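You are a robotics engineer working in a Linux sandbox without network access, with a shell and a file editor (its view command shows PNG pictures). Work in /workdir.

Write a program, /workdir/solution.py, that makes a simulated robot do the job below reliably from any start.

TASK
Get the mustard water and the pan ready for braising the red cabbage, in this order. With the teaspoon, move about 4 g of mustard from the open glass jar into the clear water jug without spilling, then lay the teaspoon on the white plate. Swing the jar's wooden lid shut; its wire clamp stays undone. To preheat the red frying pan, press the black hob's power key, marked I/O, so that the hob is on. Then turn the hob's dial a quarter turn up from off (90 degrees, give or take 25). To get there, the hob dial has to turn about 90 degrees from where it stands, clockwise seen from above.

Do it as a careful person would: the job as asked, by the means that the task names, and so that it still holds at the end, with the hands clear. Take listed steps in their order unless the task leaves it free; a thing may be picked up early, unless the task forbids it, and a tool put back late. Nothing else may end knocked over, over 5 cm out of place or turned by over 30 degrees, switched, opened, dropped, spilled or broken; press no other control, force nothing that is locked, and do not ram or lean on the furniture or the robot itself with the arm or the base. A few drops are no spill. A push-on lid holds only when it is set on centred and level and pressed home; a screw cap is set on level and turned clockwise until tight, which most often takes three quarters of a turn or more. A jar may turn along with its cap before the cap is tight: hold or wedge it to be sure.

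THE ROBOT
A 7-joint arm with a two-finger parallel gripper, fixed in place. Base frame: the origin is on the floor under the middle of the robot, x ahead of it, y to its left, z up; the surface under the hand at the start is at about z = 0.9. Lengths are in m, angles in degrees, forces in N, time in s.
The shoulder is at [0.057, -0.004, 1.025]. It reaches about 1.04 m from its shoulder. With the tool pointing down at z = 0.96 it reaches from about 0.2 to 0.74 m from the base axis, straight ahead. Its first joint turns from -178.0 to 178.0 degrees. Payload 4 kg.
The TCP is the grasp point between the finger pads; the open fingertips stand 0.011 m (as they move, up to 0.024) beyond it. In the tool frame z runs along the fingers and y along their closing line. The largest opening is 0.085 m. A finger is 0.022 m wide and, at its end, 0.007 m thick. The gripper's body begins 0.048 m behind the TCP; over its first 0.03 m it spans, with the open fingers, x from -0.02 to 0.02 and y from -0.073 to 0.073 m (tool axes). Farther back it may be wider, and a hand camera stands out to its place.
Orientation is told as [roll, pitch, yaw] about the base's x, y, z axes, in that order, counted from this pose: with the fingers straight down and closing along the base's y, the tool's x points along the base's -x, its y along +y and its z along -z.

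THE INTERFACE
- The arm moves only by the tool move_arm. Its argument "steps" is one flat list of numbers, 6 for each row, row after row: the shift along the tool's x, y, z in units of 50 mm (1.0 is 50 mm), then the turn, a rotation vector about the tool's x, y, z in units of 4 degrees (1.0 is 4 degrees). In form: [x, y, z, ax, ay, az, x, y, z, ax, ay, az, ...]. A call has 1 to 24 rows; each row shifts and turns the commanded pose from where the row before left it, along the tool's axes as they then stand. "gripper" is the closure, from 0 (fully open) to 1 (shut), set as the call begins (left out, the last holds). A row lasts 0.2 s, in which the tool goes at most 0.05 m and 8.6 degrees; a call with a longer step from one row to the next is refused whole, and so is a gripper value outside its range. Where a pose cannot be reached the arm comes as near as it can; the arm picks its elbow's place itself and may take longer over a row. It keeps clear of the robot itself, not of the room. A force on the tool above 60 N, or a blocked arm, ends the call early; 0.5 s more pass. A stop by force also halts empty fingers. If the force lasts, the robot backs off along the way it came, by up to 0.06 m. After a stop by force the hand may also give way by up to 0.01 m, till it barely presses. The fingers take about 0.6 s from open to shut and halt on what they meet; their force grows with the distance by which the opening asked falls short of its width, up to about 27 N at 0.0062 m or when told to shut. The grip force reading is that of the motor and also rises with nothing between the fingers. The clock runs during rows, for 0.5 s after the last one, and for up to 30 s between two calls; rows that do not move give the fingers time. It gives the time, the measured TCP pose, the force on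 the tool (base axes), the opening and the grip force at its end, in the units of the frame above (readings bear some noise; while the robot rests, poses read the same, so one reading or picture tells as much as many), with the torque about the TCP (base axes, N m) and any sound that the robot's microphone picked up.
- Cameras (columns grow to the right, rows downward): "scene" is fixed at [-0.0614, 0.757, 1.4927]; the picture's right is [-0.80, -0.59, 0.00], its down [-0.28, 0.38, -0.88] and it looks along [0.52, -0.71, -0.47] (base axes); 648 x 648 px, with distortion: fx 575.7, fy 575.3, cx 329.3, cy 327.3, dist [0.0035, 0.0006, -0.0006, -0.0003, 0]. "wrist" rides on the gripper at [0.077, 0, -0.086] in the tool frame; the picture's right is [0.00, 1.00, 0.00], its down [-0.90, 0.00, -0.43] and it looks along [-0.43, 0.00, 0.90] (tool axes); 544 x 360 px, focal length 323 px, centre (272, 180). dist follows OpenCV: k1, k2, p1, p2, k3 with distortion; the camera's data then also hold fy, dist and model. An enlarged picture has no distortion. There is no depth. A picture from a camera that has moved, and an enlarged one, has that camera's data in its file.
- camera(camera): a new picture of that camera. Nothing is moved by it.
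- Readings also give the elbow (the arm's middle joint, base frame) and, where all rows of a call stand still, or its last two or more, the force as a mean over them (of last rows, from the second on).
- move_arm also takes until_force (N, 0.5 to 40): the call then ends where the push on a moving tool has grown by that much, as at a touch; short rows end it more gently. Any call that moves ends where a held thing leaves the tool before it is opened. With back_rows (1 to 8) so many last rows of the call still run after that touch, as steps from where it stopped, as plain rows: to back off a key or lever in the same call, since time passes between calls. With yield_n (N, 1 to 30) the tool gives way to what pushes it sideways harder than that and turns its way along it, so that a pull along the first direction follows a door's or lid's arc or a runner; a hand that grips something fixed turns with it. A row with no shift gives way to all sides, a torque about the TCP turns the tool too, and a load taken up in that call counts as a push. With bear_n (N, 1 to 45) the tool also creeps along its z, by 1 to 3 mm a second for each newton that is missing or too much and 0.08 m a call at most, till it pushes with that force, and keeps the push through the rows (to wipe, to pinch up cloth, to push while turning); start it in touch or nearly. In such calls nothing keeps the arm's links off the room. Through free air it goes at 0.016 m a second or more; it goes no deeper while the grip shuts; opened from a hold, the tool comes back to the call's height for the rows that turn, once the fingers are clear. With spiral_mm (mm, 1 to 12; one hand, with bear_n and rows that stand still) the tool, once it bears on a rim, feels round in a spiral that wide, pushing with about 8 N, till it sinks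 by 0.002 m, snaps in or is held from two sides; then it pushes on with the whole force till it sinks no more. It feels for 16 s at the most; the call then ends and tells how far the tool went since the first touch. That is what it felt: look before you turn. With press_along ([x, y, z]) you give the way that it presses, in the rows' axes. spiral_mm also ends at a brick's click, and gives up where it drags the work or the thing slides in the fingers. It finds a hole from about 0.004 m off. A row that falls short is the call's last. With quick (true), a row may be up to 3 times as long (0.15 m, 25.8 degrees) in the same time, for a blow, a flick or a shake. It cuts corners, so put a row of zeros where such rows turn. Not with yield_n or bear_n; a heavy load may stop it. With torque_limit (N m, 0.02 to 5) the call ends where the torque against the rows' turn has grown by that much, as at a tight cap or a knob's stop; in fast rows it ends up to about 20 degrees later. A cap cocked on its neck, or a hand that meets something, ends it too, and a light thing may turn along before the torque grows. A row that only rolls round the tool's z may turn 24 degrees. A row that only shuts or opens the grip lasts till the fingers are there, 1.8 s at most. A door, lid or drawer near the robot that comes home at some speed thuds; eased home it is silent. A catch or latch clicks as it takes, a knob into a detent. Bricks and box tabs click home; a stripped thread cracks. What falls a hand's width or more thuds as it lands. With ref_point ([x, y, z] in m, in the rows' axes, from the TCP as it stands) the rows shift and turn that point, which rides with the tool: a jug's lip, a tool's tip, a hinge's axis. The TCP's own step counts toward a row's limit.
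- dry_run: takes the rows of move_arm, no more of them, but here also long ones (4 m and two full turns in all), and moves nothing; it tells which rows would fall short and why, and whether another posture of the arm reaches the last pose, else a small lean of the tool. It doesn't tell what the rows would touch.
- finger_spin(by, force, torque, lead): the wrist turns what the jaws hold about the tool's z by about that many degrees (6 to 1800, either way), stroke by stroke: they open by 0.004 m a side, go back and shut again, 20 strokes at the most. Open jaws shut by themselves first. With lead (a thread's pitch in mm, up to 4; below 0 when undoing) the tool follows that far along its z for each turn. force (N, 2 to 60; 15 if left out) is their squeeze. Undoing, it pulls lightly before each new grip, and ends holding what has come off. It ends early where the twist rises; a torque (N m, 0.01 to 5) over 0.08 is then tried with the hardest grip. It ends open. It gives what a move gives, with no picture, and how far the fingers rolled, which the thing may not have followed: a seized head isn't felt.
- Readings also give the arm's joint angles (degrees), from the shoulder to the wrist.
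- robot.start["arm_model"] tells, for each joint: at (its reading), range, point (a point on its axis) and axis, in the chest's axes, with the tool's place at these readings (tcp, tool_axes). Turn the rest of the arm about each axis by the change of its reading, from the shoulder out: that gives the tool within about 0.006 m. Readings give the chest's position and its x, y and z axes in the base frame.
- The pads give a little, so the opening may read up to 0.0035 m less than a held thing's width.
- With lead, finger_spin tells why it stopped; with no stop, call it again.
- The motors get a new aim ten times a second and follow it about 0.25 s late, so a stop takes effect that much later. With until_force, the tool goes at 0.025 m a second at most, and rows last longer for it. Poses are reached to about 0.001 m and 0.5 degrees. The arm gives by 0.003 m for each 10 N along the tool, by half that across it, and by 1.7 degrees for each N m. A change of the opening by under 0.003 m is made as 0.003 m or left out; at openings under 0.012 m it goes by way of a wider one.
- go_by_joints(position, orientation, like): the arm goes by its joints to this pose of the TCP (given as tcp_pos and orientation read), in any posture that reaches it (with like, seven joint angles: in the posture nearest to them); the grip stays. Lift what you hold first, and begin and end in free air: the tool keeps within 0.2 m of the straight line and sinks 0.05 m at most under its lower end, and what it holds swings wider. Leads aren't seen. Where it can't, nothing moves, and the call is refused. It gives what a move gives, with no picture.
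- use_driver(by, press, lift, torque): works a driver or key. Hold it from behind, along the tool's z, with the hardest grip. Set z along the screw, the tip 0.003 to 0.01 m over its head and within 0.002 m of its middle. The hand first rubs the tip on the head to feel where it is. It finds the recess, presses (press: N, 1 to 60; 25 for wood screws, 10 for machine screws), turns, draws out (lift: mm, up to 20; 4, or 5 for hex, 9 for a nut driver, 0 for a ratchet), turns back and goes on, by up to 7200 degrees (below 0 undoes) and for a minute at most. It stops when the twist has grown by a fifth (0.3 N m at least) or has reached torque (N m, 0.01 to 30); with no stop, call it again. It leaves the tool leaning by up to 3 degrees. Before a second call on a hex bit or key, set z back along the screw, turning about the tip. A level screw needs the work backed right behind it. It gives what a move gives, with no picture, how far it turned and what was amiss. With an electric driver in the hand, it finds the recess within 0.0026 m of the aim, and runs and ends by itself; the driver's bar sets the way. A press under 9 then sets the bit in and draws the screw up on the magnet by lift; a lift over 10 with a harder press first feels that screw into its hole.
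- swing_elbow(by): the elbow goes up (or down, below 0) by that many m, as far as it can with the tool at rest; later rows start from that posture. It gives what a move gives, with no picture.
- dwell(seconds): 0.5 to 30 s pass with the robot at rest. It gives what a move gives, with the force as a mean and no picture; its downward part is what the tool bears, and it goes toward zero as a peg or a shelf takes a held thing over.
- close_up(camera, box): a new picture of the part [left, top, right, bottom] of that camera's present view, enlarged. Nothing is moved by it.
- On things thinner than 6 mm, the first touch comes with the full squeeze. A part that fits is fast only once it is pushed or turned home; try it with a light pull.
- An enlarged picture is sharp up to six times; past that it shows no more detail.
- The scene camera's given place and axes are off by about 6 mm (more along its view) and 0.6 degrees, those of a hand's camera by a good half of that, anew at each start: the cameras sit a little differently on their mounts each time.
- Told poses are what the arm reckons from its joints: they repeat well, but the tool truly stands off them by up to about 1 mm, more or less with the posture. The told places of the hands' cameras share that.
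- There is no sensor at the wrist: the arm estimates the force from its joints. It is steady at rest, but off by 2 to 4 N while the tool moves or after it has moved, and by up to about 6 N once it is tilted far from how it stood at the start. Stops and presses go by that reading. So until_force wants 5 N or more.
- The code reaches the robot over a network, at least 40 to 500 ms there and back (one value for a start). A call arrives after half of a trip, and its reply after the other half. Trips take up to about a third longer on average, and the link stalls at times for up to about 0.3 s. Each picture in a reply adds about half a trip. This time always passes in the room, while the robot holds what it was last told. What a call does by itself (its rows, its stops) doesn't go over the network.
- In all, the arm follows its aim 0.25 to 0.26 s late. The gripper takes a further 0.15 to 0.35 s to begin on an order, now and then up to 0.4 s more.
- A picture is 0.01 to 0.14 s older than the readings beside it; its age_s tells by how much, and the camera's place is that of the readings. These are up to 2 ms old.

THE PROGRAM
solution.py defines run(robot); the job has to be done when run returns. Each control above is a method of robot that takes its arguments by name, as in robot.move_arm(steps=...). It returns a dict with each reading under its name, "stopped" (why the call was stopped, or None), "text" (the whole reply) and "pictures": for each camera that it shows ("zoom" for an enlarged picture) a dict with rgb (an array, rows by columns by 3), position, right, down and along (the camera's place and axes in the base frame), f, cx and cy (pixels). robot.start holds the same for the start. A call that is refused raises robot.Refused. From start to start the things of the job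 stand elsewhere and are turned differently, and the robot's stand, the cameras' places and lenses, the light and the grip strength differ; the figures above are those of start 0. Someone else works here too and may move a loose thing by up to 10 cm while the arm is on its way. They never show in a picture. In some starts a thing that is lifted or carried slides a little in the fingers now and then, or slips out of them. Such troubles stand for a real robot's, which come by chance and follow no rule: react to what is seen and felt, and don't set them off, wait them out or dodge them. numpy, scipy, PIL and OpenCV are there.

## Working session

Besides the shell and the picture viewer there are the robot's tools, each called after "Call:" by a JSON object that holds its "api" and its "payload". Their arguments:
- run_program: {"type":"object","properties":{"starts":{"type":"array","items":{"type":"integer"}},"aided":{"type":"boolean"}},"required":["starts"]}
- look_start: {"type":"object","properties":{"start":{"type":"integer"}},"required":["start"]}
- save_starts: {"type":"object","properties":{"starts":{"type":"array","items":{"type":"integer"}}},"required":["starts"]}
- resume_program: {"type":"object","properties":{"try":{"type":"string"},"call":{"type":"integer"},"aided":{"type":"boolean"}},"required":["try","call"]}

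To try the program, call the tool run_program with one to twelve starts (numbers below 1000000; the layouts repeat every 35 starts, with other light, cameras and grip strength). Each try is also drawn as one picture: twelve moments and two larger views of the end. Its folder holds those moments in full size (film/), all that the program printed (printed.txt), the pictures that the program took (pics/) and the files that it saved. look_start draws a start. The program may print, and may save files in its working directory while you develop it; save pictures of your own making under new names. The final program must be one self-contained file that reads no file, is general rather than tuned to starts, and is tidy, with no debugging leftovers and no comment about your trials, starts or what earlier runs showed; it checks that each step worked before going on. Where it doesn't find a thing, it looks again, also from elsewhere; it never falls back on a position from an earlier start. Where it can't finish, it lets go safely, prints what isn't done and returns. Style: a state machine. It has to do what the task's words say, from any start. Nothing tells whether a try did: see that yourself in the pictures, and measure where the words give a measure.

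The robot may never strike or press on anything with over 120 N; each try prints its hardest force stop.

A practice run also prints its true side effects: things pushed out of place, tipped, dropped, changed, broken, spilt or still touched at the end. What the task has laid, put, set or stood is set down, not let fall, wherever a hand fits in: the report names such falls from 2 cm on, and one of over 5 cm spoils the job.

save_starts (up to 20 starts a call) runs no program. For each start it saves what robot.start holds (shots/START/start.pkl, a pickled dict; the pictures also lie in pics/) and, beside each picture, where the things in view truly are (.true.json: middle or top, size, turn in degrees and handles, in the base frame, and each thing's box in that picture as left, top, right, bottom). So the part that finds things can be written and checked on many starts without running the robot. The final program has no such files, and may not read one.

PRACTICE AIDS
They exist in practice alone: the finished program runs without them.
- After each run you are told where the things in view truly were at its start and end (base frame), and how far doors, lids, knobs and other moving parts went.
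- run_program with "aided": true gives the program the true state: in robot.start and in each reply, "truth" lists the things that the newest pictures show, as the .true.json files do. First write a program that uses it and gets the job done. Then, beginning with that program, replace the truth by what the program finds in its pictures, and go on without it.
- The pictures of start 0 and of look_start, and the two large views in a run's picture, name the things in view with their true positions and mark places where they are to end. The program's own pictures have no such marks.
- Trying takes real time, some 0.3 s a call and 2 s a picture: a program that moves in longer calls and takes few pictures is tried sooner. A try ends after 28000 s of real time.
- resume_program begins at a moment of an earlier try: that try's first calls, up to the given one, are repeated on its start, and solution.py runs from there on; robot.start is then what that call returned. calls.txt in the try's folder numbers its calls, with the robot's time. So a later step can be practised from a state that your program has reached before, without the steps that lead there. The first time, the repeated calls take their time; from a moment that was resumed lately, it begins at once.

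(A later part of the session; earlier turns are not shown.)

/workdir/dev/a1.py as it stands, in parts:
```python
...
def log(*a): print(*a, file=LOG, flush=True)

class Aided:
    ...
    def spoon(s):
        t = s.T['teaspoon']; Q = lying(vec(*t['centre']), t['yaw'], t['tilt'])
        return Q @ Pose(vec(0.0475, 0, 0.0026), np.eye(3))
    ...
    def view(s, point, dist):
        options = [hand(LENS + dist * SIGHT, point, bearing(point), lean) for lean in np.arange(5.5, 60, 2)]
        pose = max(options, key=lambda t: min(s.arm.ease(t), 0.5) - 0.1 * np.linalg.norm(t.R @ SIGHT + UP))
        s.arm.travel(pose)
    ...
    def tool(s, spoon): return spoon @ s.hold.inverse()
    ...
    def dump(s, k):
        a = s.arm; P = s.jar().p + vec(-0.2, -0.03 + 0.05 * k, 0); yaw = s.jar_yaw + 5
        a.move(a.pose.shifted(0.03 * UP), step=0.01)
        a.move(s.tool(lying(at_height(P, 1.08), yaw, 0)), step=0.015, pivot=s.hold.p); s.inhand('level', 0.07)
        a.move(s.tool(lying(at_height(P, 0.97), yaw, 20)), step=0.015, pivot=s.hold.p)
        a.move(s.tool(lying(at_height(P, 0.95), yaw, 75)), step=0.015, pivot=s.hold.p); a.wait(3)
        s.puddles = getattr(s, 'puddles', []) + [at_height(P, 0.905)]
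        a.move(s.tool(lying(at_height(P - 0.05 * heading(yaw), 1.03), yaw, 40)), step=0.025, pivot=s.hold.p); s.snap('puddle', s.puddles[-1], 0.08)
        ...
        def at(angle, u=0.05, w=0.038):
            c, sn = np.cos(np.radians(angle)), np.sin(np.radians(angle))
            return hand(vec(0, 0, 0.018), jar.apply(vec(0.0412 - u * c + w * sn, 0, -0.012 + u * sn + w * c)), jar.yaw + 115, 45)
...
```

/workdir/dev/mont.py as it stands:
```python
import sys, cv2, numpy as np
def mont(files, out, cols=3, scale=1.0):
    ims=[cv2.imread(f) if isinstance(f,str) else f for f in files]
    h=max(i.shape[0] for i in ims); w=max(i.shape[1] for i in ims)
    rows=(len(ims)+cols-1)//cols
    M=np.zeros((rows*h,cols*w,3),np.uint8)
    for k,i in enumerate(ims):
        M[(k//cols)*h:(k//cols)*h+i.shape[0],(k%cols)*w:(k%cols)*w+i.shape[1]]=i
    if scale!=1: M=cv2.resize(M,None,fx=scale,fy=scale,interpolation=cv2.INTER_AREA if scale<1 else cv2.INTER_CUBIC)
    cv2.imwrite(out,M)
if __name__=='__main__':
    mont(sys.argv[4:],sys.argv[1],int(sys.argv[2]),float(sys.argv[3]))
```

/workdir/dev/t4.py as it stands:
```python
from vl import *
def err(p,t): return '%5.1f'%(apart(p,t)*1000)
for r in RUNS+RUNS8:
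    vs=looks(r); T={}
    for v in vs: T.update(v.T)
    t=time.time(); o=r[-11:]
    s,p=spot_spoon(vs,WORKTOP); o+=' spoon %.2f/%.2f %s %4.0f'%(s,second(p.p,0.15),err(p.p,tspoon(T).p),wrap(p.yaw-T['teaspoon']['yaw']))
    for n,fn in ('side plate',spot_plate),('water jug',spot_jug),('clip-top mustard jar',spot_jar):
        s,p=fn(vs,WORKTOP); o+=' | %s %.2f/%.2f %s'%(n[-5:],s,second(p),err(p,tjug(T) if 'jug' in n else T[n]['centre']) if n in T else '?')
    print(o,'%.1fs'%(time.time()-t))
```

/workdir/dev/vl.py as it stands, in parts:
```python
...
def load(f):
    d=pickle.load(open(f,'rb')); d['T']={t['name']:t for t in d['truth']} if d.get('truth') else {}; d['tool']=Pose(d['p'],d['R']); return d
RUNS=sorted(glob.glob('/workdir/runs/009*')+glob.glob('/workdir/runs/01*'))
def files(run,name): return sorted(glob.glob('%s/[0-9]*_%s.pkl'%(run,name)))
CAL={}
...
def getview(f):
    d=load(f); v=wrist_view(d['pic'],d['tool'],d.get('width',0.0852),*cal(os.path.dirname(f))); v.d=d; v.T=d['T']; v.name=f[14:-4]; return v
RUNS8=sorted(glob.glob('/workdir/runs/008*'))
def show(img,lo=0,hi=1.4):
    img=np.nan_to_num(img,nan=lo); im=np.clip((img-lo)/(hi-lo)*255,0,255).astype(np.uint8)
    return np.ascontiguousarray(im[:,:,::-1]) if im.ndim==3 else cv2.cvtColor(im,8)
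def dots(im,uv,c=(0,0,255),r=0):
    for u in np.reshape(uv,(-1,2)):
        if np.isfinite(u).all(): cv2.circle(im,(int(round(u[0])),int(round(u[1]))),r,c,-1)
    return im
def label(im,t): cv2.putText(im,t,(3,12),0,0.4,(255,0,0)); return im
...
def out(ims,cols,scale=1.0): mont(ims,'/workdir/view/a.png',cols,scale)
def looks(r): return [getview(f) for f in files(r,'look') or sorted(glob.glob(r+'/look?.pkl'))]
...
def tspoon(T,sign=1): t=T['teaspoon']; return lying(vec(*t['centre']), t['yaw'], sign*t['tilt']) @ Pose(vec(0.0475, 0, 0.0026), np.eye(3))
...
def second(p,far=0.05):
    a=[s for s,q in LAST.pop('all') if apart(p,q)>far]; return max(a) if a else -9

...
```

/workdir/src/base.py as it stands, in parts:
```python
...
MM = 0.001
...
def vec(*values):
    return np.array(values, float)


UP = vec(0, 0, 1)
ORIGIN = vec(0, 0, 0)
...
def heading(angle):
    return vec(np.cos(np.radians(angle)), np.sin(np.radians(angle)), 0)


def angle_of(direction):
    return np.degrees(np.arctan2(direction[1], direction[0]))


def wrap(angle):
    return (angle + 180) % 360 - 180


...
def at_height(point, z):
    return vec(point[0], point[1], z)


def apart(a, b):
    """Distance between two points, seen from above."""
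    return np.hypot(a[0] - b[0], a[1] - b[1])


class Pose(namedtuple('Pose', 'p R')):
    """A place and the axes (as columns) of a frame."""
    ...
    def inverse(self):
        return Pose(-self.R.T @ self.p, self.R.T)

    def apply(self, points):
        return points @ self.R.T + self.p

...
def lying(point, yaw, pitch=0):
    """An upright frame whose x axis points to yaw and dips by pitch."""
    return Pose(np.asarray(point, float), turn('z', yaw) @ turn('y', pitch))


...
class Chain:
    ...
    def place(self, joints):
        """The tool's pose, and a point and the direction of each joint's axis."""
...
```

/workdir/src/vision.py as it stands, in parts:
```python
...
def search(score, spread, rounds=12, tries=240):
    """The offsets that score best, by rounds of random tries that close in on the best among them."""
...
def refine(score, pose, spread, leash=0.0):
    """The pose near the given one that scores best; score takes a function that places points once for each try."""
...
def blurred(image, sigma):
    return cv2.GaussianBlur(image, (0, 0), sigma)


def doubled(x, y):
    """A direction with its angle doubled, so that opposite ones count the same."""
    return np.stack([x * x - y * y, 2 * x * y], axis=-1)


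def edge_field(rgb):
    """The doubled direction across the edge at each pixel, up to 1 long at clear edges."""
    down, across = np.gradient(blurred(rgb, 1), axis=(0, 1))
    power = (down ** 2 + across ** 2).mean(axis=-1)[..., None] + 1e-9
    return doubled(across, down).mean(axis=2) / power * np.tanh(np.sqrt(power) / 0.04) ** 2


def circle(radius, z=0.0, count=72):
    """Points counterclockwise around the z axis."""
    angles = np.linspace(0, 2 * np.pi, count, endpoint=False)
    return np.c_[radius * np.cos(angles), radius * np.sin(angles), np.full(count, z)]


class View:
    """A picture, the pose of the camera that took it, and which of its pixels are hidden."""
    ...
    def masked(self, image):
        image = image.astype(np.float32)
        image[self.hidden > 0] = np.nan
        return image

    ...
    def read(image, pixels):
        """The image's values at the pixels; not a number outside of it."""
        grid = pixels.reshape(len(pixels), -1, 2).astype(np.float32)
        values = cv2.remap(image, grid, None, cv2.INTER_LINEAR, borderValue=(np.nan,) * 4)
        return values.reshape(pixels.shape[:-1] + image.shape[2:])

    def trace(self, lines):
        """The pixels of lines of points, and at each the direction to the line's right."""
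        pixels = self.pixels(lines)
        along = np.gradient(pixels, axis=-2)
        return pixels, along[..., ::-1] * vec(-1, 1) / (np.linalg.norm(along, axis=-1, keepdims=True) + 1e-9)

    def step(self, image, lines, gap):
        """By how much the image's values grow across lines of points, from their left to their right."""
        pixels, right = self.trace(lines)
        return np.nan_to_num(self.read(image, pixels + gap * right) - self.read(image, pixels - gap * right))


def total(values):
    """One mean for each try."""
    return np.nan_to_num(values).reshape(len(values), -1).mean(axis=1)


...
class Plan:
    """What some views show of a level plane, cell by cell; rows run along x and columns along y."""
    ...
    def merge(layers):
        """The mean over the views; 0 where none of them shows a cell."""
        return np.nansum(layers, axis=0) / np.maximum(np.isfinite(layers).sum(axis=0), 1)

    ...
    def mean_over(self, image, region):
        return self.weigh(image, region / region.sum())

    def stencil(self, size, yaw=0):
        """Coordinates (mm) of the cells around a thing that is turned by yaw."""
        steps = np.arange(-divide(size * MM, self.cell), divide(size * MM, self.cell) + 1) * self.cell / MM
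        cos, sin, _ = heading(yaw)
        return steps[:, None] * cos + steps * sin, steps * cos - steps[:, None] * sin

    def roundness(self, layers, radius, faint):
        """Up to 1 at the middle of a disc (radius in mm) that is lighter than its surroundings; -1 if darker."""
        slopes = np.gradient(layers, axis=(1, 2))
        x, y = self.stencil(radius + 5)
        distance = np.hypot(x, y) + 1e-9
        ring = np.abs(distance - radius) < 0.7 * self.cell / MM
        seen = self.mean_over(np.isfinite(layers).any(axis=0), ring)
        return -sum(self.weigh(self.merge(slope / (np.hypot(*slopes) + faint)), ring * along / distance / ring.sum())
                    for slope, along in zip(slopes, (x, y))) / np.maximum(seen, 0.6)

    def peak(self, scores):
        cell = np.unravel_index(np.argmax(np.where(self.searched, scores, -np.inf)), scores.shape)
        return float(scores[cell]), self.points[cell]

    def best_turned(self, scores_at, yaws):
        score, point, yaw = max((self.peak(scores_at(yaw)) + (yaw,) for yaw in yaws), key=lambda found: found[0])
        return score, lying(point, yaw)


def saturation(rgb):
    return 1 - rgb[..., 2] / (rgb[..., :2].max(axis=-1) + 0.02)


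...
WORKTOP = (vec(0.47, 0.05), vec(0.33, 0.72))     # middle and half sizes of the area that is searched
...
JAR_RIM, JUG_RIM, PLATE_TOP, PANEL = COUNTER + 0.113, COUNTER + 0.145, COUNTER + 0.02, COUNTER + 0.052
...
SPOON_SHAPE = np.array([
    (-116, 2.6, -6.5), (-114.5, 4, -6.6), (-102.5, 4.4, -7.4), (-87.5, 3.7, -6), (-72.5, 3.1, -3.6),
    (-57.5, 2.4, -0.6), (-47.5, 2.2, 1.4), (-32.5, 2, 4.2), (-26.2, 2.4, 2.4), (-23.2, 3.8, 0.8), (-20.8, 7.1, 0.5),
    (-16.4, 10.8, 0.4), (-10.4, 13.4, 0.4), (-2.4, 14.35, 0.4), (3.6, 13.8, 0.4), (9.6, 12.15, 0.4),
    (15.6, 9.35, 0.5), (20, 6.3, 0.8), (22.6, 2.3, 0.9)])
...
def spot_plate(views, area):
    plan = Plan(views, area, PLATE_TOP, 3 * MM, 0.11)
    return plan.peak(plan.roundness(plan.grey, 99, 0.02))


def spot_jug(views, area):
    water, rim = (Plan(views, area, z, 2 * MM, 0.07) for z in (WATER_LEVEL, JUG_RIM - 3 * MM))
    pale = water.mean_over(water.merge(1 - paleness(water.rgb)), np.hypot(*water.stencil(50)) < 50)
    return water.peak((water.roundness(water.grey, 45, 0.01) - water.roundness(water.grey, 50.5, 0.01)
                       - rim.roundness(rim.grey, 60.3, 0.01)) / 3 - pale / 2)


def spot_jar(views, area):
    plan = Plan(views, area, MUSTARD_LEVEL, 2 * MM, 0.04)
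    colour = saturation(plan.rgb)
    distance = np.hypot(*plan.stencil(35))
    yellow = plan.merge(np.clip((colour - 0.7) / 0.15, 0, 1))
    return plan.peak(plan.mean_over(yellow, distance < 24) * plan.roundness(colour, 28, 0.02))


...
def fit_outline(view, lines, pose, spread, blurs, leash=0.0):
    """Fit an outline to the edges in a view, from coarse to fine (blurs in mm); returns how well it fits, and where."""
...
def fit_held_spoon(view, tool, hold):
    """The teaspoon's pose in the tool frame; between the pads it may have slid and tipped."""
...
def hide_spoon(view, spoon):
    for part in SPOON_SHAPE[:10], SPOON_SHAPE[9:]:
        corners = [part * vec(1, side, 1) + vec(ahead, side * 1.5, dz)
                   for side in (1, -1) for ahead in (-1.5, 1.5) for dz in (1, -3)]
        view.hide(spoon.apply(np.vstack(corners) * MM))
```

```bash
cd /workdir && cat >> src/vision.py <<'E'


def rectangle(x0, x1, y0, y1):
    corners = np.array([(x0, y0, 0), (x1, y0, 0), (x1, y1, 0), (x0, y1, 0), (x0, y0, 0)]) * MM
    return np.array([np.linspace(a, b, 14)[1:-1] for a, b in zip(corners, corners[1:])])


# The hob's panel (mm): its frame has its origin half way from the power key to the dial, and its x axis toward the dial.
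DISPLAY = (-34, 13.75, -11, 11)
DARK_PATCHES = [DISPLAY, (-64.75, 44.25, 15, 34), (62.25, 127.25, -32.5, 32.5)]
KEY, DIAL, DIAL_TOP = vec(-0.095, 0, 0.001), vec(0.095, 0, 0), 0.023


def spot_panel(views, area):
    plan = Plan(views, area, PANEL, 4 * MM, 0.17)
    light = plan.merge(np.log(np.clip(plan.grey, 0.15, 0.8) / 0.4))

    def scores_at(yaw):
        x, y = plan.stencil(165, yaw)
        parts = [(x > x0) & (x < x1) & (y > y0) & (y < y1) for x0, x1, y0, y1 in DARK_PATCHES]
        steel = (x > -135) & (x < 155) & (np.abs(y) < 35) & ~np.any(parts, axis=0)
        return plan.mean_over(light, steel) - np.max([plan.mean_over(light, part) for part in parts], axis=0)

    return plan.best_turned(scores_at, range(0, 360, 5))


def fit_steps(view, image, lines, pose, spread, blurs, faint):
    """Fit lines that are darker on their left, from coarse to fine; returns how well they fit, and where."""
    scale = view.focal / np.linalg.norm(pose.p - view.eye.p) * MM
    for blur in blurs:
        gap = max(blur * scale, 1)
        soft = view.masked(blurred(image, 0.7 * gap))

        def score(place):
            return total(np.tanh(view.step(soft, place(lines), gap) / faint))

        pose = refine(score, pose, np.array(spread) * blur / blurs[0])
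    seen = np.isfinite(view.read(soft, view.pixels(pose.apply(lines)))).mean()
    return score(lambda points: pose.apply(points[None]))[0] / max(seen, 0.5), pose


def fit_panel(view, panel):
    lines = np.concatenate([rectangle(*patch) for patch in DARK_PATCHES])
    return fit_steps(view, np.log(view.rgb.mean(axis=2) + 0.1), lines, panel, (4, 4, 0, 0, 0, 2), (3, 0.8), 1.0)


def display_lit(view, panel):
    x0, x1, y0, y1 = DISPLAY
    cells = np.stack(np.broadcast_arrays(np.arange(x0, x1)[:, None], np.arange(y0, y1), 0), axis=-1) * MM
    rgb = view.read(view.masked(view.rgb), view.pixels(panel.apply(cells)))
    return np.mean(rgb[..., 0] > 1.3 * rgb[..., 1] + 0.15) > 0.02


def dial_angle(view, panel):
    """How far the dial's white pointer stands clockwise from off; None where it does not show."""
    angles = np.arange(-90, 270, 2)
    rays = np.array([[DIAL + DIAL_TOP * UP + r * MM * heading(90 - angle) for r in range(7, 15)] for angle in angles])
    light = view.read(view.masked(view.rgb.mean(axis=2)), view.pixels(panel.apply(rays)))
    light = ndimage.uniform_filter1d(np.nan_to_num(light).mean(axis=1), 7, mode='wrap')
    return angles[np.argmax(light)] if light.max() > 1.8 * np.median(light) > 0 else None


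HINGE = vec(0.0412, 0, -0.012)                   # in the jar's frame: origin in its mouth, x axis toward the hinge
LID_OPEN = 125


def lid_pose(angle):
    """The lid's frame, on the lid's axis and level with the hinge, in the jar's frame."""
    return lying(HINGE, 0, angle) @ lying(-HINGE * vec(1, 0, 0), 0)


def fit_jar(view, jar):
    """The grey wire ring around the jar's neck stands out from the yellow inside and the cloth outside."""
    colour = saturation(view.rgb)
    _, jar = fit_steps(view, -colour, circle(0.028, -0.008)[None], jar, (3, 3, 0, 0, 0, 0), (2,), 0.4)
    scale = view.focal / np.linalg.norm(jar.p - view.eye.p) * MM
    colour = view.masked(blurred(colour, 0.6 * scale))
    rings = np.array([circle(radius * MM, -0.013) for radius in (28.5, 31, 33.5)])

    def score(place):
        inside, ring, outside = view.read(colour, view.pixels(place(rings))).transpose(1, 0, 2)
        return total(np.tanh((np.minimum(inside, outside) - ring) / 0.2))

    jar = refine(score, jar, (1, 1, 0, 0, 0, 0))
    return score(lambda points: jar.apply(points[None]))[0], jar


def outline_strength(view, lines):
    """How clearly each of some lines of points shows as an edge."""
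    pixels, right = view.trace(lines)
    field = np.nan_to_num(view.read(view.masked(blurred(edge_field(view.rgb), 0.8)), pixels))
    return total((field * doubled(right[..., 0], right[..., 1])).sum(axis=-1))


def find_open_lid(view, jar):
    """The jar turned so that the rings of its open lid fit best, and how well they do."""
    rings = lid_pose(LID_OPEN).apply(np.array([circle(0.024, 0.006), circle(0.026, 0.010), circle(0.021, 0.012)]))
    jars = [lying(jar.p, yaw) for yaw in np.arange(0, 360, 0.5)]
    scores = outline_strength(view, np.array([turned.apply(rings) for turned in jars]))
    return scores.max(), jars[np.argmax(scores)]


def mustard_shows(view, jar):
    """The share of the jar's mouth in which mustard is seen."""
    mouth = jar.p + np.array([circle(radius * MM, -0.008, 24) for radius in (6, 12, 18, 22)])
    return np.mean(view.read(saturation(view.rgb), view.pixels(mouth)) > 0.75)


def fit_shut_lid(view, jar):
    return fit_outline(view, circle(0.032, 0.016)[None], jar, (3, 3, 0, 0, 0, 0), (1.5, 0.5))
E
cd dev && cat > t18.py <<'E'
from vl import *
def G(*names): return [f for n in names for f in sorted(glob.glob('/workdir/runs/*/[0-9]*_%s.pkl'%n)+glob.glob('/workdir/runs/008*/%s.pkl'%n))]
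def tpanel(T): k=vec(*T['hob power key']['centre']); d=vec(*T['hob dial']['pivot']); return lying(at_height((k+d)/2,0.952),angle_of(d-k))
def tjar(T): return lying(at_height(T['clip-top mustard jar']['centre'],JAR_RIM),angle_of(T['wooden jar lid']['axis'])-90)
o=[]
for r in RUNS[::2]+RUNS8[::2]:
    vs=looks(r); T={}
    for v in vs: T.update(v.T)
    t=time.time(); s,p=spot_panel(vs,WORKTOP); d=tpanel(T).inverse()@p; o.append('%.2f/%.2f %.0f %.0f'%(s,second(p.p,0.1),np.linalg.norm(d.p)*1000,d.yaw))
print('panel',o,time.time()-t)
for n in 'hob','over_key','hob_on','over_dial','turned':
    o=[]
    for f in G(n):
        v=getview(f); P=tpanel(v.T); s0,p=spot_panel([v],(P.p,0.1)); s,p=fit_panel(v,p); d=P.inverse()@p
        o.append('%.2f %.2f %.1f %.1f %d %s'%(s0,s,np.linalg.norm(d.p)*1000,d.yaw,display_lit(v,p),dial_angle(v,p)))
    print(n,o)
for n in 'jar','jar_z','before_jar','before_jar_z','over_jar','before_lid','shut_z':
    o=[]
    for f in G(n):
        v=getview(f); J=tjar(v.T)
        if v.d.get('width',1)<0.02 and 'jar' in n: hide_spoon(v,tspoon(v.T))
        s0,p=spot_jar([v],(J.p,0.12)); s,j=fit_jar(v,lying(at_height(p,JAR_RIM),0)); sl,k=find_open_lid(v,j); ss,q=fit_shut_lid(v,J)
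        o.append([s0,apart(p,J.p)*1000,s,apart(j.p,J.p)*1000,sl,abs(wrap(k.yaw-J.yaw)),mustard_shows(v,J),ss,apart(q.p,J.p)*1000])
    print(n,len(o)); print(np.percentile(o,[0,50,100],axis=0))
E
python3 t18.py 2>&1 | tail -50
```

```text
panel ['0.82/0.75 567 -130', '0.81/0.75 575 -130', '0.79/0.76 558 -150', '0.78/0.73 80 180', '0.77/0.76 578 -125', '0.84/0.75 536 -130', '0.76/0.75 536 -130', '0.71/0.66 121 -10', '0.74/0.71 118 -10', '0.79/0.69 183 -50', '0.72/0.68 116 -0', '0.71/0.69 168 -35'] 2.3979973793029785
hob ['0.74 0.06 100.1 -12.3 0 None', '0.73 0.05 100.0 -12.1 0 None', '0.75 0.06 100.9 -12.0 0 92', '0.74 0.06 101.5 -12.0 0 None', '0.68 0.07 118.5 -26.1 0 58', '0.76 0.66 1.8 -0.1 0 -4', '0.74 0.05 101.1 -12.1 0 None', '0.77 0.06 99.1 -12.0 0 None', '0.75 0.06 99.8 -12.2 0 96', '0.75 0.05 100.2 -12.2 0 None', '0.75 0.06 100.7 -12.2 0 None', '0.76 0.05 100.5 -12.1 0 92', '0.70 0.06 100.2 -12.0 0 92', '0.68 0.06 100.9 -12.0 0 None']
over_key ['0.72 0.13 114.2 -12.1 0 92', '0.69 0.12 114.5 -11.2 0 104', '0.66 0.11 114.3 -11.1 0 104', '0.74 0.12 114.0 -11.6 0 96']
hob_on ['0.68 0.10 93.9 -5.1 0 116', '0.67 0.11 105.4 -5.2 0 112', '0.69 0.68 0.3 0.1 1 -6', '0.69 0.05 100.6 -13.6 0 108', '0.65 0.11 109.0 -4.9 0 114']
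over_dial ['0.48 0.60 0.2 -0.0 1 0', '0.50 0.63 0.2 0.1 1 -2', '0.53 0.56 0.3 -0.0 1 -2', '0.46 0.06 59.7 21.3 0 None']
turned ['0.67 0.10 105.6 -5.4 0 108', '0.74 0.67 0.5 -0.0 1 90', '0.68 0.05 100.7 -14.0 0 208', '0.69 0.06 100.5 -12.1 0 None']
jar 64
[[  0.01   0.    -0.05   0.06   0.06   0.05   0.1    0.14   2.  ]
 [  0.16   2.     0.64   0.83   0.62   0.21   0.66   0.21   6.48]
 [  0.92  60.73   0.78  61.16   0.73 158.95   1.     0.26  12.91]]
jar_z 46
[[  0.01   0.    -0.05   0.2    0.05   0.05   0.11   0.15   1.89]
 [  0.83   1.     0.8    1.2    0.56   0.05   0.97   0.19   6.26]
 [  0.92  60.73   0.86  62.85   0.68 176.05   1.     0.23  12.32]]
before_jar 18
[[  0.01   0.    -0.05   0.51   0.06   0.05   0.1    0.15   3.45]
 [  0.02   4.24   0.3    2.13   0.53   0.95   0.23   0.19   5.66]
 [  0.15  60.73   0.49  61.16   0.7  158.95   0.7    0.26  12.91]]
before_jar_z 18
[[  0.01   0.    -0.05   0.65   0.05   0.05   0.11   0.15   1.89]
 [  0.03  21.81   0.17  22.02   0.28  12.75   0.24   0.17   5.24]
 [  0.18  60.73   0.54  62.85   0.68 176.05   0.72   0.22  12.32]]
over_jar 18
[[0.06 0.   0.52 0.13 0.36 0.1  0.21 0.14 2.  ]
 [0.1  2.41 0.67 0.78 0.51 0.45 0.3  0.16 6.43]
 [0.46 4.   0.78 1.76 0.61 0.95 0.77 0.18 8.55]]
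before_lid 5
[[ 0.51  4.    0.39  0.61  0.26  0.03  0.83  0.09  8.32]
 [ 0.53  4.    0.47  0.93  0.27  3.55  0.86  0.27 16.9 ]
 [ 0.55  6.    0.49  1.62  0.3   4.8   0.91  0.29 18.06]]
shut_z 5
[[  0.18  58.14  -0.15  55.96   0.09 122.     0.     0.56   1.07]
 [  0.22  62.13  -0.1   58.46   0.13 127.79   0.     0.59   1.43]
 [  0.24  63.25  -0.04  61.51   0.14 131.69   0.     0.68   1.51]]
```

```bash
cd /workdir && python3 - <<'E'
s=open('src/vision.py').read()
a=s.index("    def scores_at(yaw):\n        x, y = plan.stencil(165"); b=s.index("    return plan.best_turned(scores_at, range(0, 360, 5))")
s=s[:a]+'''    def scores_at(yaw):
        x, y = plan.stencil(160, yaw)
        steel, dark = ([plan.mean_over(light, (x > x0) & (x < x1) & (y > y0) & (y < y1)) for x0, x1, y0, y1 in patches]
                       for patches in (STEEL_PATCHES, DARK_PATCHES))
        return np.min(steel, axis=0) - np.max(dark, axis=0)

'''+s[b:]
s=s.replace("KEY, DIAL,","STEEL_PATCHES = [(-130, -68, -30, 30), (-60, 55, -33, -14), (18, 58, -30, 10), (131, 155, -30, 30)]\nKEY, DIAL,")
open('src/vision.py','w').write(s)
s=open('dev/vl.py').read()
s=s.replace("'%s/[0-9]*_%s.pkl'","'%s/[0-9][0-9]_%s.pkl'")
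s+='''
def G(*names): return [f for n in names for f in sorted(glob.glob('/workdir/runs/*/[0-9][0-9]_%s.pkl'%n)+glob.glob('/workdir/runs/008*/%s.pkl'%n))]
def tpanel(T): k=vec(*T['hob power key']['centre']); d=vec(*T['hob dial']['pivot']); return lying(at_height((k+d)/2,0.952),angle_of(d-k))
def tjar(T): return lying(at_height(T['clip-top mustard jar']['centre'],JAR_RIM),angle_of(T['wooden jar lid']['axis'])-90)
'''
open('dev/vl.py','w').write(s)
s=open('dev/t18.py').read().split('\n')
open('dev/t18.py','w').write('\n'.join(s[:1]+s[4:]).replace("'jar','jar_z','before_jar','before_jar_z','over_jar','before_lid','shut_z'","'jar','jar_z'"))
E
cd dev; python3 t18.py 2>&1 | tail -50; cat > t19.py <<'E'
from vl import *
ims=[]; D=[]
for r in RUNS:
    hold=None
    for f in sorted(glob.glob(r+'/*.pkl')):
        n=os.path.basename(f)[3:-4]
        if n not in ('gripped','over_jar','scooped','poured','over_jug_z'): continue
        v=getview(f); tool=v.d['tool']
        if v.d['width']<0.004: continue
        if n=='gripped': t=tspoon(v.T); hold=tool.inverse()@lying(at_height(t.p,0.9096),t.yaw)
        s,hold=fit_held_spoon(v,tool,hold)
        if n in ('gripped','over_jar'): continue
        P=(tool@hold).apply(np.stack(np.broadcast_arrays(np.arange(25,-25,-0.25)[:,None],np.arange(17,-17,-0.25),0.5),-1)*MM)
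        R=v.read(v.rgb,v.pixels(P)); ims.append(label(show(R),v.name[6:11]+v.name.split('/')[1][:6])); D.append((f,tool@hold))
pickle.dump([(f,p.p,p.R) for f,p in D],open('blobs.pkl','wb'))
out(ims,10)
E
python3 t19.py
```

```text
panel ['0.67/0.57 86 155', '0.70/0.62 85 155', '0.71/0.66 81 155', '0.68/0.66 87 155', '0.70/0.63 85 155', '0.69/0.65 76 160', '0.68/0.56 82 155', '0.69/0.66 116 -15', '0.71/0.71 116 -15', '0.69/0.51 91 150', '0.70/0.67 7 5', '0.70/0.69 5 -0'] 3.7458438873291016
hob ['0.67 0.63 0.8 -0.0 0 -6', '0.61 0.67 0.8 0.0 0 -4', '0.65 0.70 0.4 0.1 0 -6', '0.64 0.70 0.9 -0.0 0 -6', '0.68 0.66 1.2 0.0 0 -6', '0.72 0.66 1.8 -0.1 0 -4', '0.61 0.60 0.3 0.2 0 -4', '0.65 0.69 2.1 -0.1 0 -6', '0.62 0.71 1.1 -0.1 0 -6', '0.67 0.64 1.0 0.0 0 -6', '0.67 0.66 0.9 0.0 0 -4', '0.68 0.70 0.6 0.1 0 -6', '0.61 0.12 7.0 26.9 0 None', '0.58 0.69 0.5 0.0 0 -6']
over_key ['0.37 0.13 114.2 -12.1 0 92', '0.37 0.12 114.5 -11.2 0 104', '0.37 0.11 114.3 -11.1 0 104', '0.37 0.12 114.0 -11.6 0 96']
hob_on ['0.66 0.61 0.7 0.1 1 -6', '0.63 0.64 0.7 0.1 1 -4', '0.67 0.68 0.3 0.0 1 -6', '0.64 0.68 0.2 0.0 1 -6', '0.58 0.67 0.7 0.1 1 -6']
over_dial ['0.36 0.05 111.3 60.4 0 None', '0.37 0.07 31.4 -6.9 0 182', '0.45 0.56 0.3 -0.0 1 -2', '0.32 0.05 107.7 60.8 0 None']
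turned ['0.61 0.64 0.9 -0.0 1 90', '0.72 0.67 0.5 -0.0 1 90', '0.64 0.67 0.3 -0.0 1 90', '0.64 0.65 0.4 -0.0 1 90']
jar 28
[[0.68 0.   0.55 0.06 0.62 0.05 0.86 0.21 3.58]
 [0.91 0.   0.67 0.64 0.66 0.05 1.   0.24 7.1 ]
 [0.92 2.   0.75 1.93 0.73 0.53 1.   0.26 9.01]]
jar_z 28
[[0.73 0.   0.79 0.2  0.2  0.05 0.9  0.17 3.01]
 [0.92 0.   0.82 0.57 0.59 0.05 1.   0.2  6.5 ]
 [0.92 2.   0.86 1.91 0.67 0.53 1.   0.23 8.12]]
```

View /workdir/view/a.png

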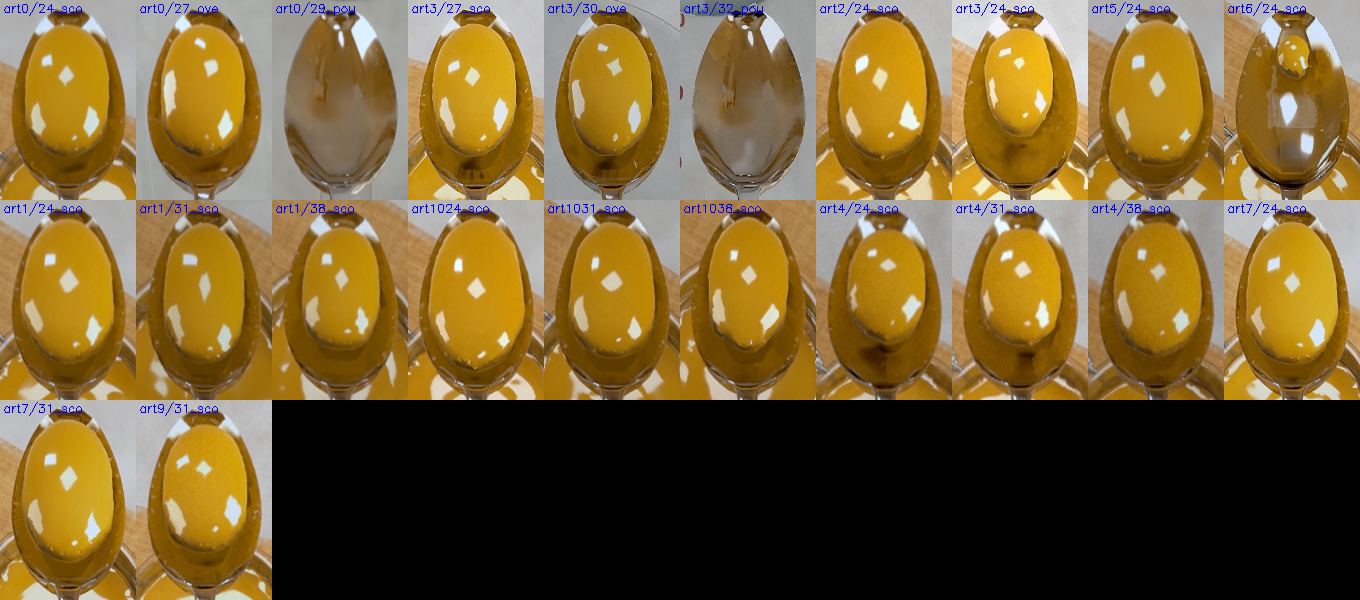

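```bash
cd /workdir && python3 - <<'E'
s=open('src/vision.py').read()
a=s.index("    def roundness("); b=s.index("    def peak(")
s=s[:a]+'''    def matcher(self, layers, faint):
        """A function that tells for each cell how well lines that are darker on their left fit there, -1 to 1."""
        slopes = np.gradient(layers, axis=(1, 2))
        fields = [self.merge(slope / (np.hypot(*slopes) + faint)) for slope in slopes] + [np.isfinite(layers).any(0)]

        def match(lines):
            along = np.gradient(lines, axis=-2).reshape(-1, 3)
            along /= np.linalg.norm(along, axis=1, keepdims=True)
            cells = np.round(lines.reshape(-1, 3)[:, :2] / self.cell).astype(int)
            reach = np.abs(cells).max()
            weights = np.zeros((3, 2 * reach + 1, 2 * reach + 1))
            for layer, values in zip(weights, (along[:, 1], -along[:, 0], 1)):
                np.add.at(layer, tuple(cells.T + reach), values / len(cells))
            x, y, shown = map(self.weigh, fields, weights)
            return (x + y) / np.maximum(shown, 0.6)

        return match

'''+s[b:]
s=s.replace("plan.peak(plan.roundness(plan.grey, 99, 0.02))","plan.peak(-plan.matcher(plan.grey, 0.02)(circle(0.099)))")
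a=s.index("    return water.peak("); b=s.index("def spot_jar(")
s=s[:a]+'''    at_water, at_rim = water.matcher(water.grey, 0.01), rim.matcher(rim.grey, 0.01)
    return water.peak((at_water(circle(0.0505)) - at_water(circle(0.045)) + at_rim(circle(0.0603))) / 3 - pale / 2)


'''+s[b:]
s=s.replace("* plan.roundness(colour, 28, 0.02))","* plan.matcher(-colour, 0.02)(circle(0.028)))")
a=s.index("def spot_panel("); b=s.index("def fit_steps(")
s=s[:a]+'''def spot_panel(views, area):
    plan = Plan(views, area, PANEL, 3 * MM, 0.14)
    match = plan.matcher(plan.grey, 0.03)
    return plan.best_turned(lambda yaw: match(lying(ORIGIN, yaw).apply(PANEL_EDGES)), range(0, 360, 3))


'''+s[b:]
a=s.index("DARK_PATCHES = "); b=s.index("KEY, DIAL,")
s=s[:a]+'''PANEL_EDGES = np.concatenate([rectangle(*DISPLAY), rectangle(-64.75, 44.25, 15, 34),
                              rectangle(62.25, 127.25, -32.5, 32.5)])
'''+s[b:]
s=s.replace('''    lines = np.concatenate([rectangle(*patch) for patch in DARK_PATCHES])
    return fit_steps(view, np.log(view.rgb.mean(axis=2) + 0.1), lines, panel,''','''    return fit_steps(view, np.log(view.rgb.mean(axis=2) + 0.1), PANEL_EDGES, panel,''')
s+='''

def mustard_in_bowl(view, spoon):
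    """Grams of mustard in the level teaspoon, from the size of the light heap within the darker coat of the bowl."""
    x, y = np.arange(-24, 24, 0.25), np.arange(-16, 16, 0.25)
    rgb = view.read(view.rgb, view.pixels(spoon.apply(np.stack(np.broadcast_arrays(x[:, None], y, 0.5), -1) * MM)))
    rgb = np.nan_to_num(rgb)
    matt = blurred((saturation(rgb) > 0.8).astype(np.float32), 1) > 0.9
    light = np.log(rgb[..., :2].mean(axis=-1) + 0.05)
    light = np.where(matt, blurred(light * matt, 1.5) / (blurred(matt.astype(np.float32), 1.5) + 1e-6), np.nan)
    ring = circle(1.0, count=48)[:, :2]

    def score(ovals):
        inner, outer = (View.read(light.astype(np.float32), (
            (ovals[:, None, :2] + (ovals[:, None, 2:] + gap) * ring - vec(x[0], y[0])) / 0.25)[..., ::-1])
            for gap in (-0.9, 0.9))
        return total(np.tanh((inner - outer) / 0.15)) - (ovals[:, 2] > 21) - (ovals[:, 3] > 12.3)

    guesses = [vec(19 - 1.6 * width, 0, 1.6 * width, width) for width in (5, 8, 10.5)]
    ovals = np.array([guess + search(lambda offsets: score(guess + offsets), vec(1.5, 1, 2, 1)) for guess in guesses])
    return score(ovals).max(), ovals[np.argmax(score(ovals))]
'''
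open('src/vision.py','w').write(s)
E
cd dev; python3 t18.py 2>&1 | head -6;  python3 t4.py | cut -c1-11,40- | awk 'NR%3==0'; cat > t20.py <<'E'
from vl import *
ims=[]
for f,p,R in pickle.load(open('blobs.pkl','rb')):
    v=getview(f); sp=Pose(p,R); s,o=mustard_in_bowl(v,sp)
    P=sp.apply(np.stack(np.broadcast_arrays(np.arange(25,-25,-0.25)[:,None],np.arange(17,-17,-0.25),0.5),-1)*MM)
    im=show(v.read(v.rgb,v.pixels(P))); e=o[:2]+o[2:]*circle(1,0,40)[:,:2]; dots(im,((vec(25,17)-e)*4)[:,::-1],(255,0,0)); ims.append(label(im,'%.2f %.0f'%(s,o[2]*o[3])))
out(ims,11)
E
python3 t20.py
```

```text
panel ['0.83/0.38 1 -0', '0.86/0.41 1 -0', '0.88/0.37 2 -0', '0.85/0.33 1 -0', '0.85/0.43 1 -0', '0.77/0.33 2 -0', '0.75/0.30 2 -0', '0.81/0.33 1 -0', '0.88/0.34 1 -0', '0.87/0.36 1 -0', '0.85/0.35 1 -0', '0.86/0.36 1 -0'] 3.694812059402466
hob ['0.84 0.63 0.8 -0.1 0 -6', '0.83 0.67 0.8 0.1 0 -4', '0.83 0.70 0.5 0.1 0 -6', '0.84 0.70 0.9 -0.0 0 -6', '0.85 0.66 1.2 0.0 0 -6', '0.81 0.66 1.8 -0.1 0 -4', '0.83 0.59 0.3 0.2 0 -4', '0.79 0.69 2.1 -0.1 0 -6', '0.83 0.71 1.1 -0.1 0 -6', '0.84 0.64 1.0 0.0 0 -6', '0.82 0.66 0.9 0.0 0 -6', '0.83 0.70 0.6 0.1 0 -6', '0.86 0.70 0.4 0.0 0 -6', '0.86 0.69 0.5 0.0 0 -6']
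over_key ['0.82 0.65 0.7 -0.2 0 None', '0.75 0.64 0.1 0.0 0 None', '0.82 0.69 0.6 0.1 0 None', '0.83 0.68 0.7 0.0 0 None']
hob_on ['0.80 0.61 0.7 0.1 1 -6', '0.80 0.64 0.7 0.1 1 -4', '0.80 0.68 0.3 0.1 1 -6', '0.81 0.68 0.2 0.0 1 -6', '0.81 0.67 0.7 0.1 1 -6']
over_dial ['0.79 0.59 0.2 -0.0 1 0', '0.79 0.63 0.2 0.0 1 -2', '0.78 0.56 0.3 -0.0 1 -2', '0.82 0.59 0.5 0.0 1 0']
turned ['0.80 0.64 0.9 -0.0 1 90', '0.80 0.67 0.5 -0.0 1 90', '0.81 0.67 0.3 -0.0 1 90', '0.79 0.65 0.4 -0.0 1 90']
/010_start1| plate 0.89/0.37   2.2 | r jug 0.55/0.16   2.2 | d jar 0.76/0.35   1.0 4.8s
/010_start4| plate 0.90/0.38   1.0 | r jug 0.57/0.17   1.2 | d jar 0.76/0.30   3.6 6.2s
/011_start1| plate 0.88/0.37   2.2 | r jug 0.52/0.17   2.2 | d jar 0.77/0.34   1.0 6.0s
/011_start7| plate 0.90/0.39   1.4 | r jug 0.53/0.19   1.7 | d jar 0.73/0.36   5.0 5.0s
/008_start0| plate 0.92/0.36   1.0 | r jug 0.48/0.18   3.7 | d jar 0.79/0.29   1.0 5.5s
008_start11| plate 0.89/0.31   2.2 | r jug 0.40/0.18   1.5 | d jar 0.82/0.22   5.0 4.6s
008_start17| plate 0.89/0.41   2.8 | r jug 0.71/0.17   2.7 | d jar 0.80/0.29   2.2 5.5s
```

View /workdir/view/a.png

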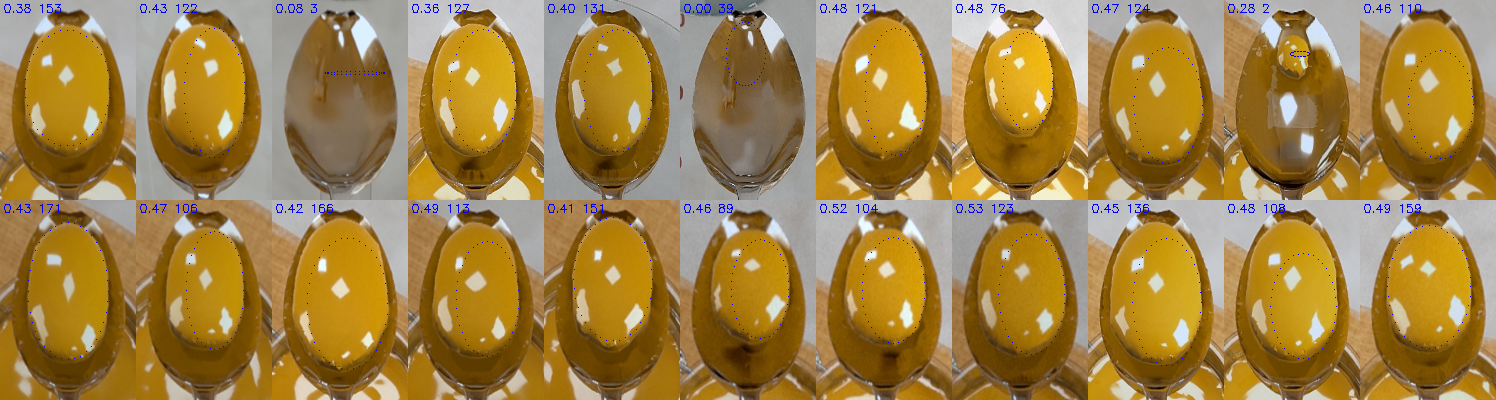

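```bash
cd /workdir/dev; cat > t21.py <<'E'
from vl import *
ims=[]; B=pickle.load(open('blobs.pkl','rb'))
for f,p,R in [B[i] for i in (0,7,8,12,15,16,19)]:
    v=getview(f); sp=Pose(p,R)
    P=sp.apply(np.stack(np.broadcast_arrays(np.arange(24,-22,-0.15)[:,None],np.arange(16,-16,-0.15),0.5),-1)*MM)
    g=v.read(v.rgb,v.pixels(P)); m=np.median(g[100:200,60:150,0]); ims.append(show(g[...,0]/m,0.5,1.1))
    ims.append(show(v.read(np.linalg.norm(edge_field(v.rgb*2.5),axis=-1),v.pixels(P)),0,1))
out(ims[::2]+ims[1::2],7)
E
python3 t21.py
```

```text
(no output)
```

View /workdir/view/a.png

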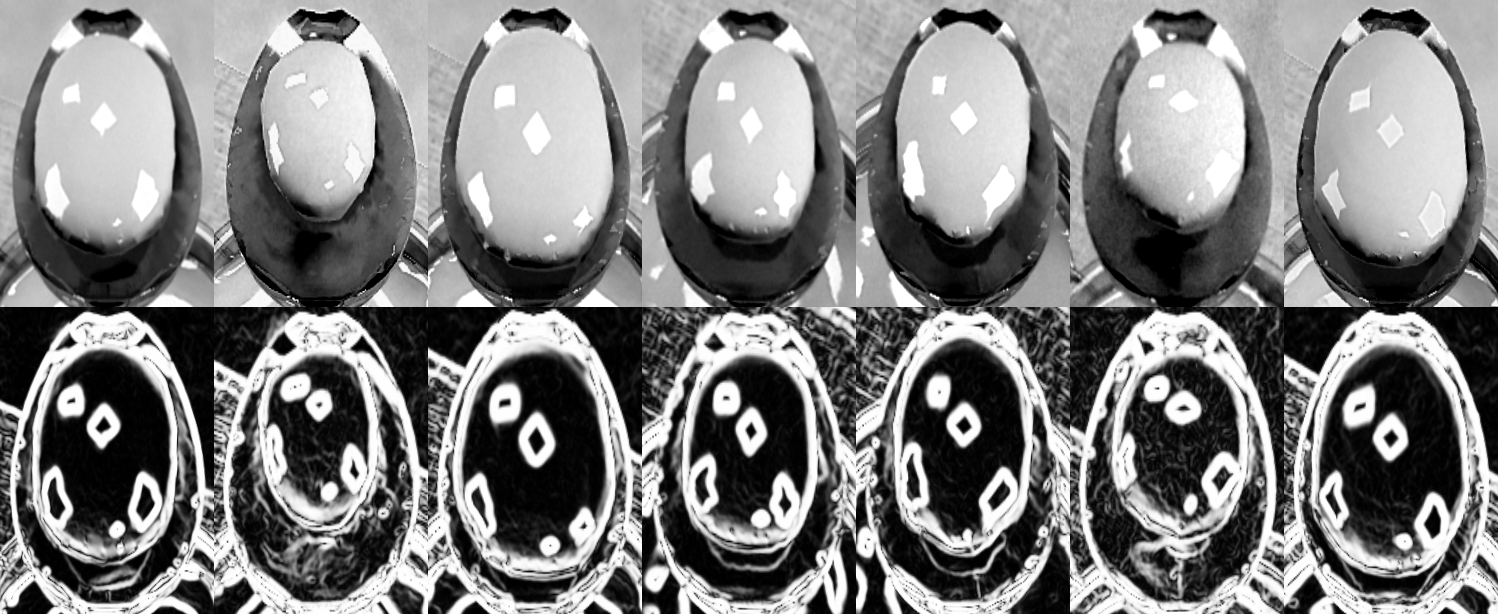

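```bash
cd /workdir && python3 - <<'E'
s=open('src/vision.py').read()
s=s[:s.index("def mustard_in_bowl(")]+'''def mustard_in_bowl(view, spoon):
    """Grams of mustard in the level teaspoon, from the size of the light heap within the bowl's darker coat."""
    cell = 0.25
    x, y = np.meshgrid(np.arange(-20, 19.5, cell), np.arange(-15, 15, cell), indexing='ij')
    rgb = np.nan_to_num(view.read(view.rgb, view.pixels(spoon.apply(np.stack([x, y, 0 * x + 0.5], axis=-1) * MM))))
    inset = np.interp(x, SPOON_SHAPE[:, 0], SPOON_SHAPE[:, 1]) - np.abs(y)
    core, fringe = (np.abs(x - 10) < 4) & (np.abs(y) < 4), (x < -5) & (inset > 1) & (inset < 2.5)
    red = blurred(rgb[..., 0], 1)
    heap, coat = np.median(red[core]), np.median(red[fringe])
    if np.median(saturation(rgb)[core]) < 0.8 or heap < 1.12 * coat:
        return 0.0
    patches, _ = ndimage.label(ndimage.binary_opening((red > (heap + coat) / 2) & (inset > 1), iterations=6))
    biggest = np.bincount(patches[patches > 0], minlength=1).max()
    return biggest * cell ** 2 * GRAMS_PER_AREA
GRAMS_PER_AREA=1
'''
open('src/vision.py','w').write(s)
E
cd dev; cat > t20.py <<'E'
from vl import *
for f,p,R in pickle.load(open('blobs.pkl','rb')):
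    v=getview(f); print(v.name,'%.0f'%mustard_in_bowl(v,Pose(p,R)),end=' | ')
E
python3 t20.py; cat m2.py; cat ../runs/011_start7/printed.txt | head; ls ../runs/011_start7 | grep -v 'png\|pkl'
```

```text
009_start0/24_scooped 544 | 009_start0/27_over_jug_z 507 | 009_start0/29_poured 0 | 009_start3/27_scooped 522 | 009_start3/30_over_jug_z 490 | 009_start3/32_poured 0 | 010_start2/24_scooped 579 | 010_start3/24_scooped 347 | 010_start5/24_scooped 638 | 010_start6/24_scooped 83 | 011_start1/24_scooped 611 | 011_start1/31_scooped 540 | 011_start1/38_scooped 470 | 011_start10/24_scooped 669 | 011_start10/31_scooped 552 | 011_start10/38_scooped 498 | 011_start4/24_scooped 416 | 011_start4/31_scooped 442 | 011_start4/38_scooped 545 | 011_start7/24_scooped 610 | 011_start7/31_scooped 600 | 011_start9/31_scooped 517 | def run(robot):
    s = Aided(robot)
    s.survey()
    s.view(at_height(s.jug(), 0.94), 0.38); s.snap('jug')
    s.view(s.jar().p, 0.25); s.snap('jar'); s.snap('jar_z', s.jar().p, 0.16)
    key = round(robot.start['pictures']['scene']['position'][0], 2)
    plan = {1.37: [(20, 1), (22, 3), (24, 3)], 0.3: [(19, 3), (22, 1), (24, 3)], 1.2: [(22, 3), (24, 3)], 1.03: [(18, 3), (20, 3), (22, 3)], 1.07: [(20, 3)], -0.31: [(21, 3), (23, 3), (25, 3)]}[key]
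    try:
        s.take()
        for k, (depth, pause) in enumerate(plan):
            s.scoop(depth, pause); s.dump(k)
        s.lay(); s.lid(); s.hob()
    except Exception as e: print(repr(e))
calls.txt
film
log.txt
pics
printed.txt
solution.py
```

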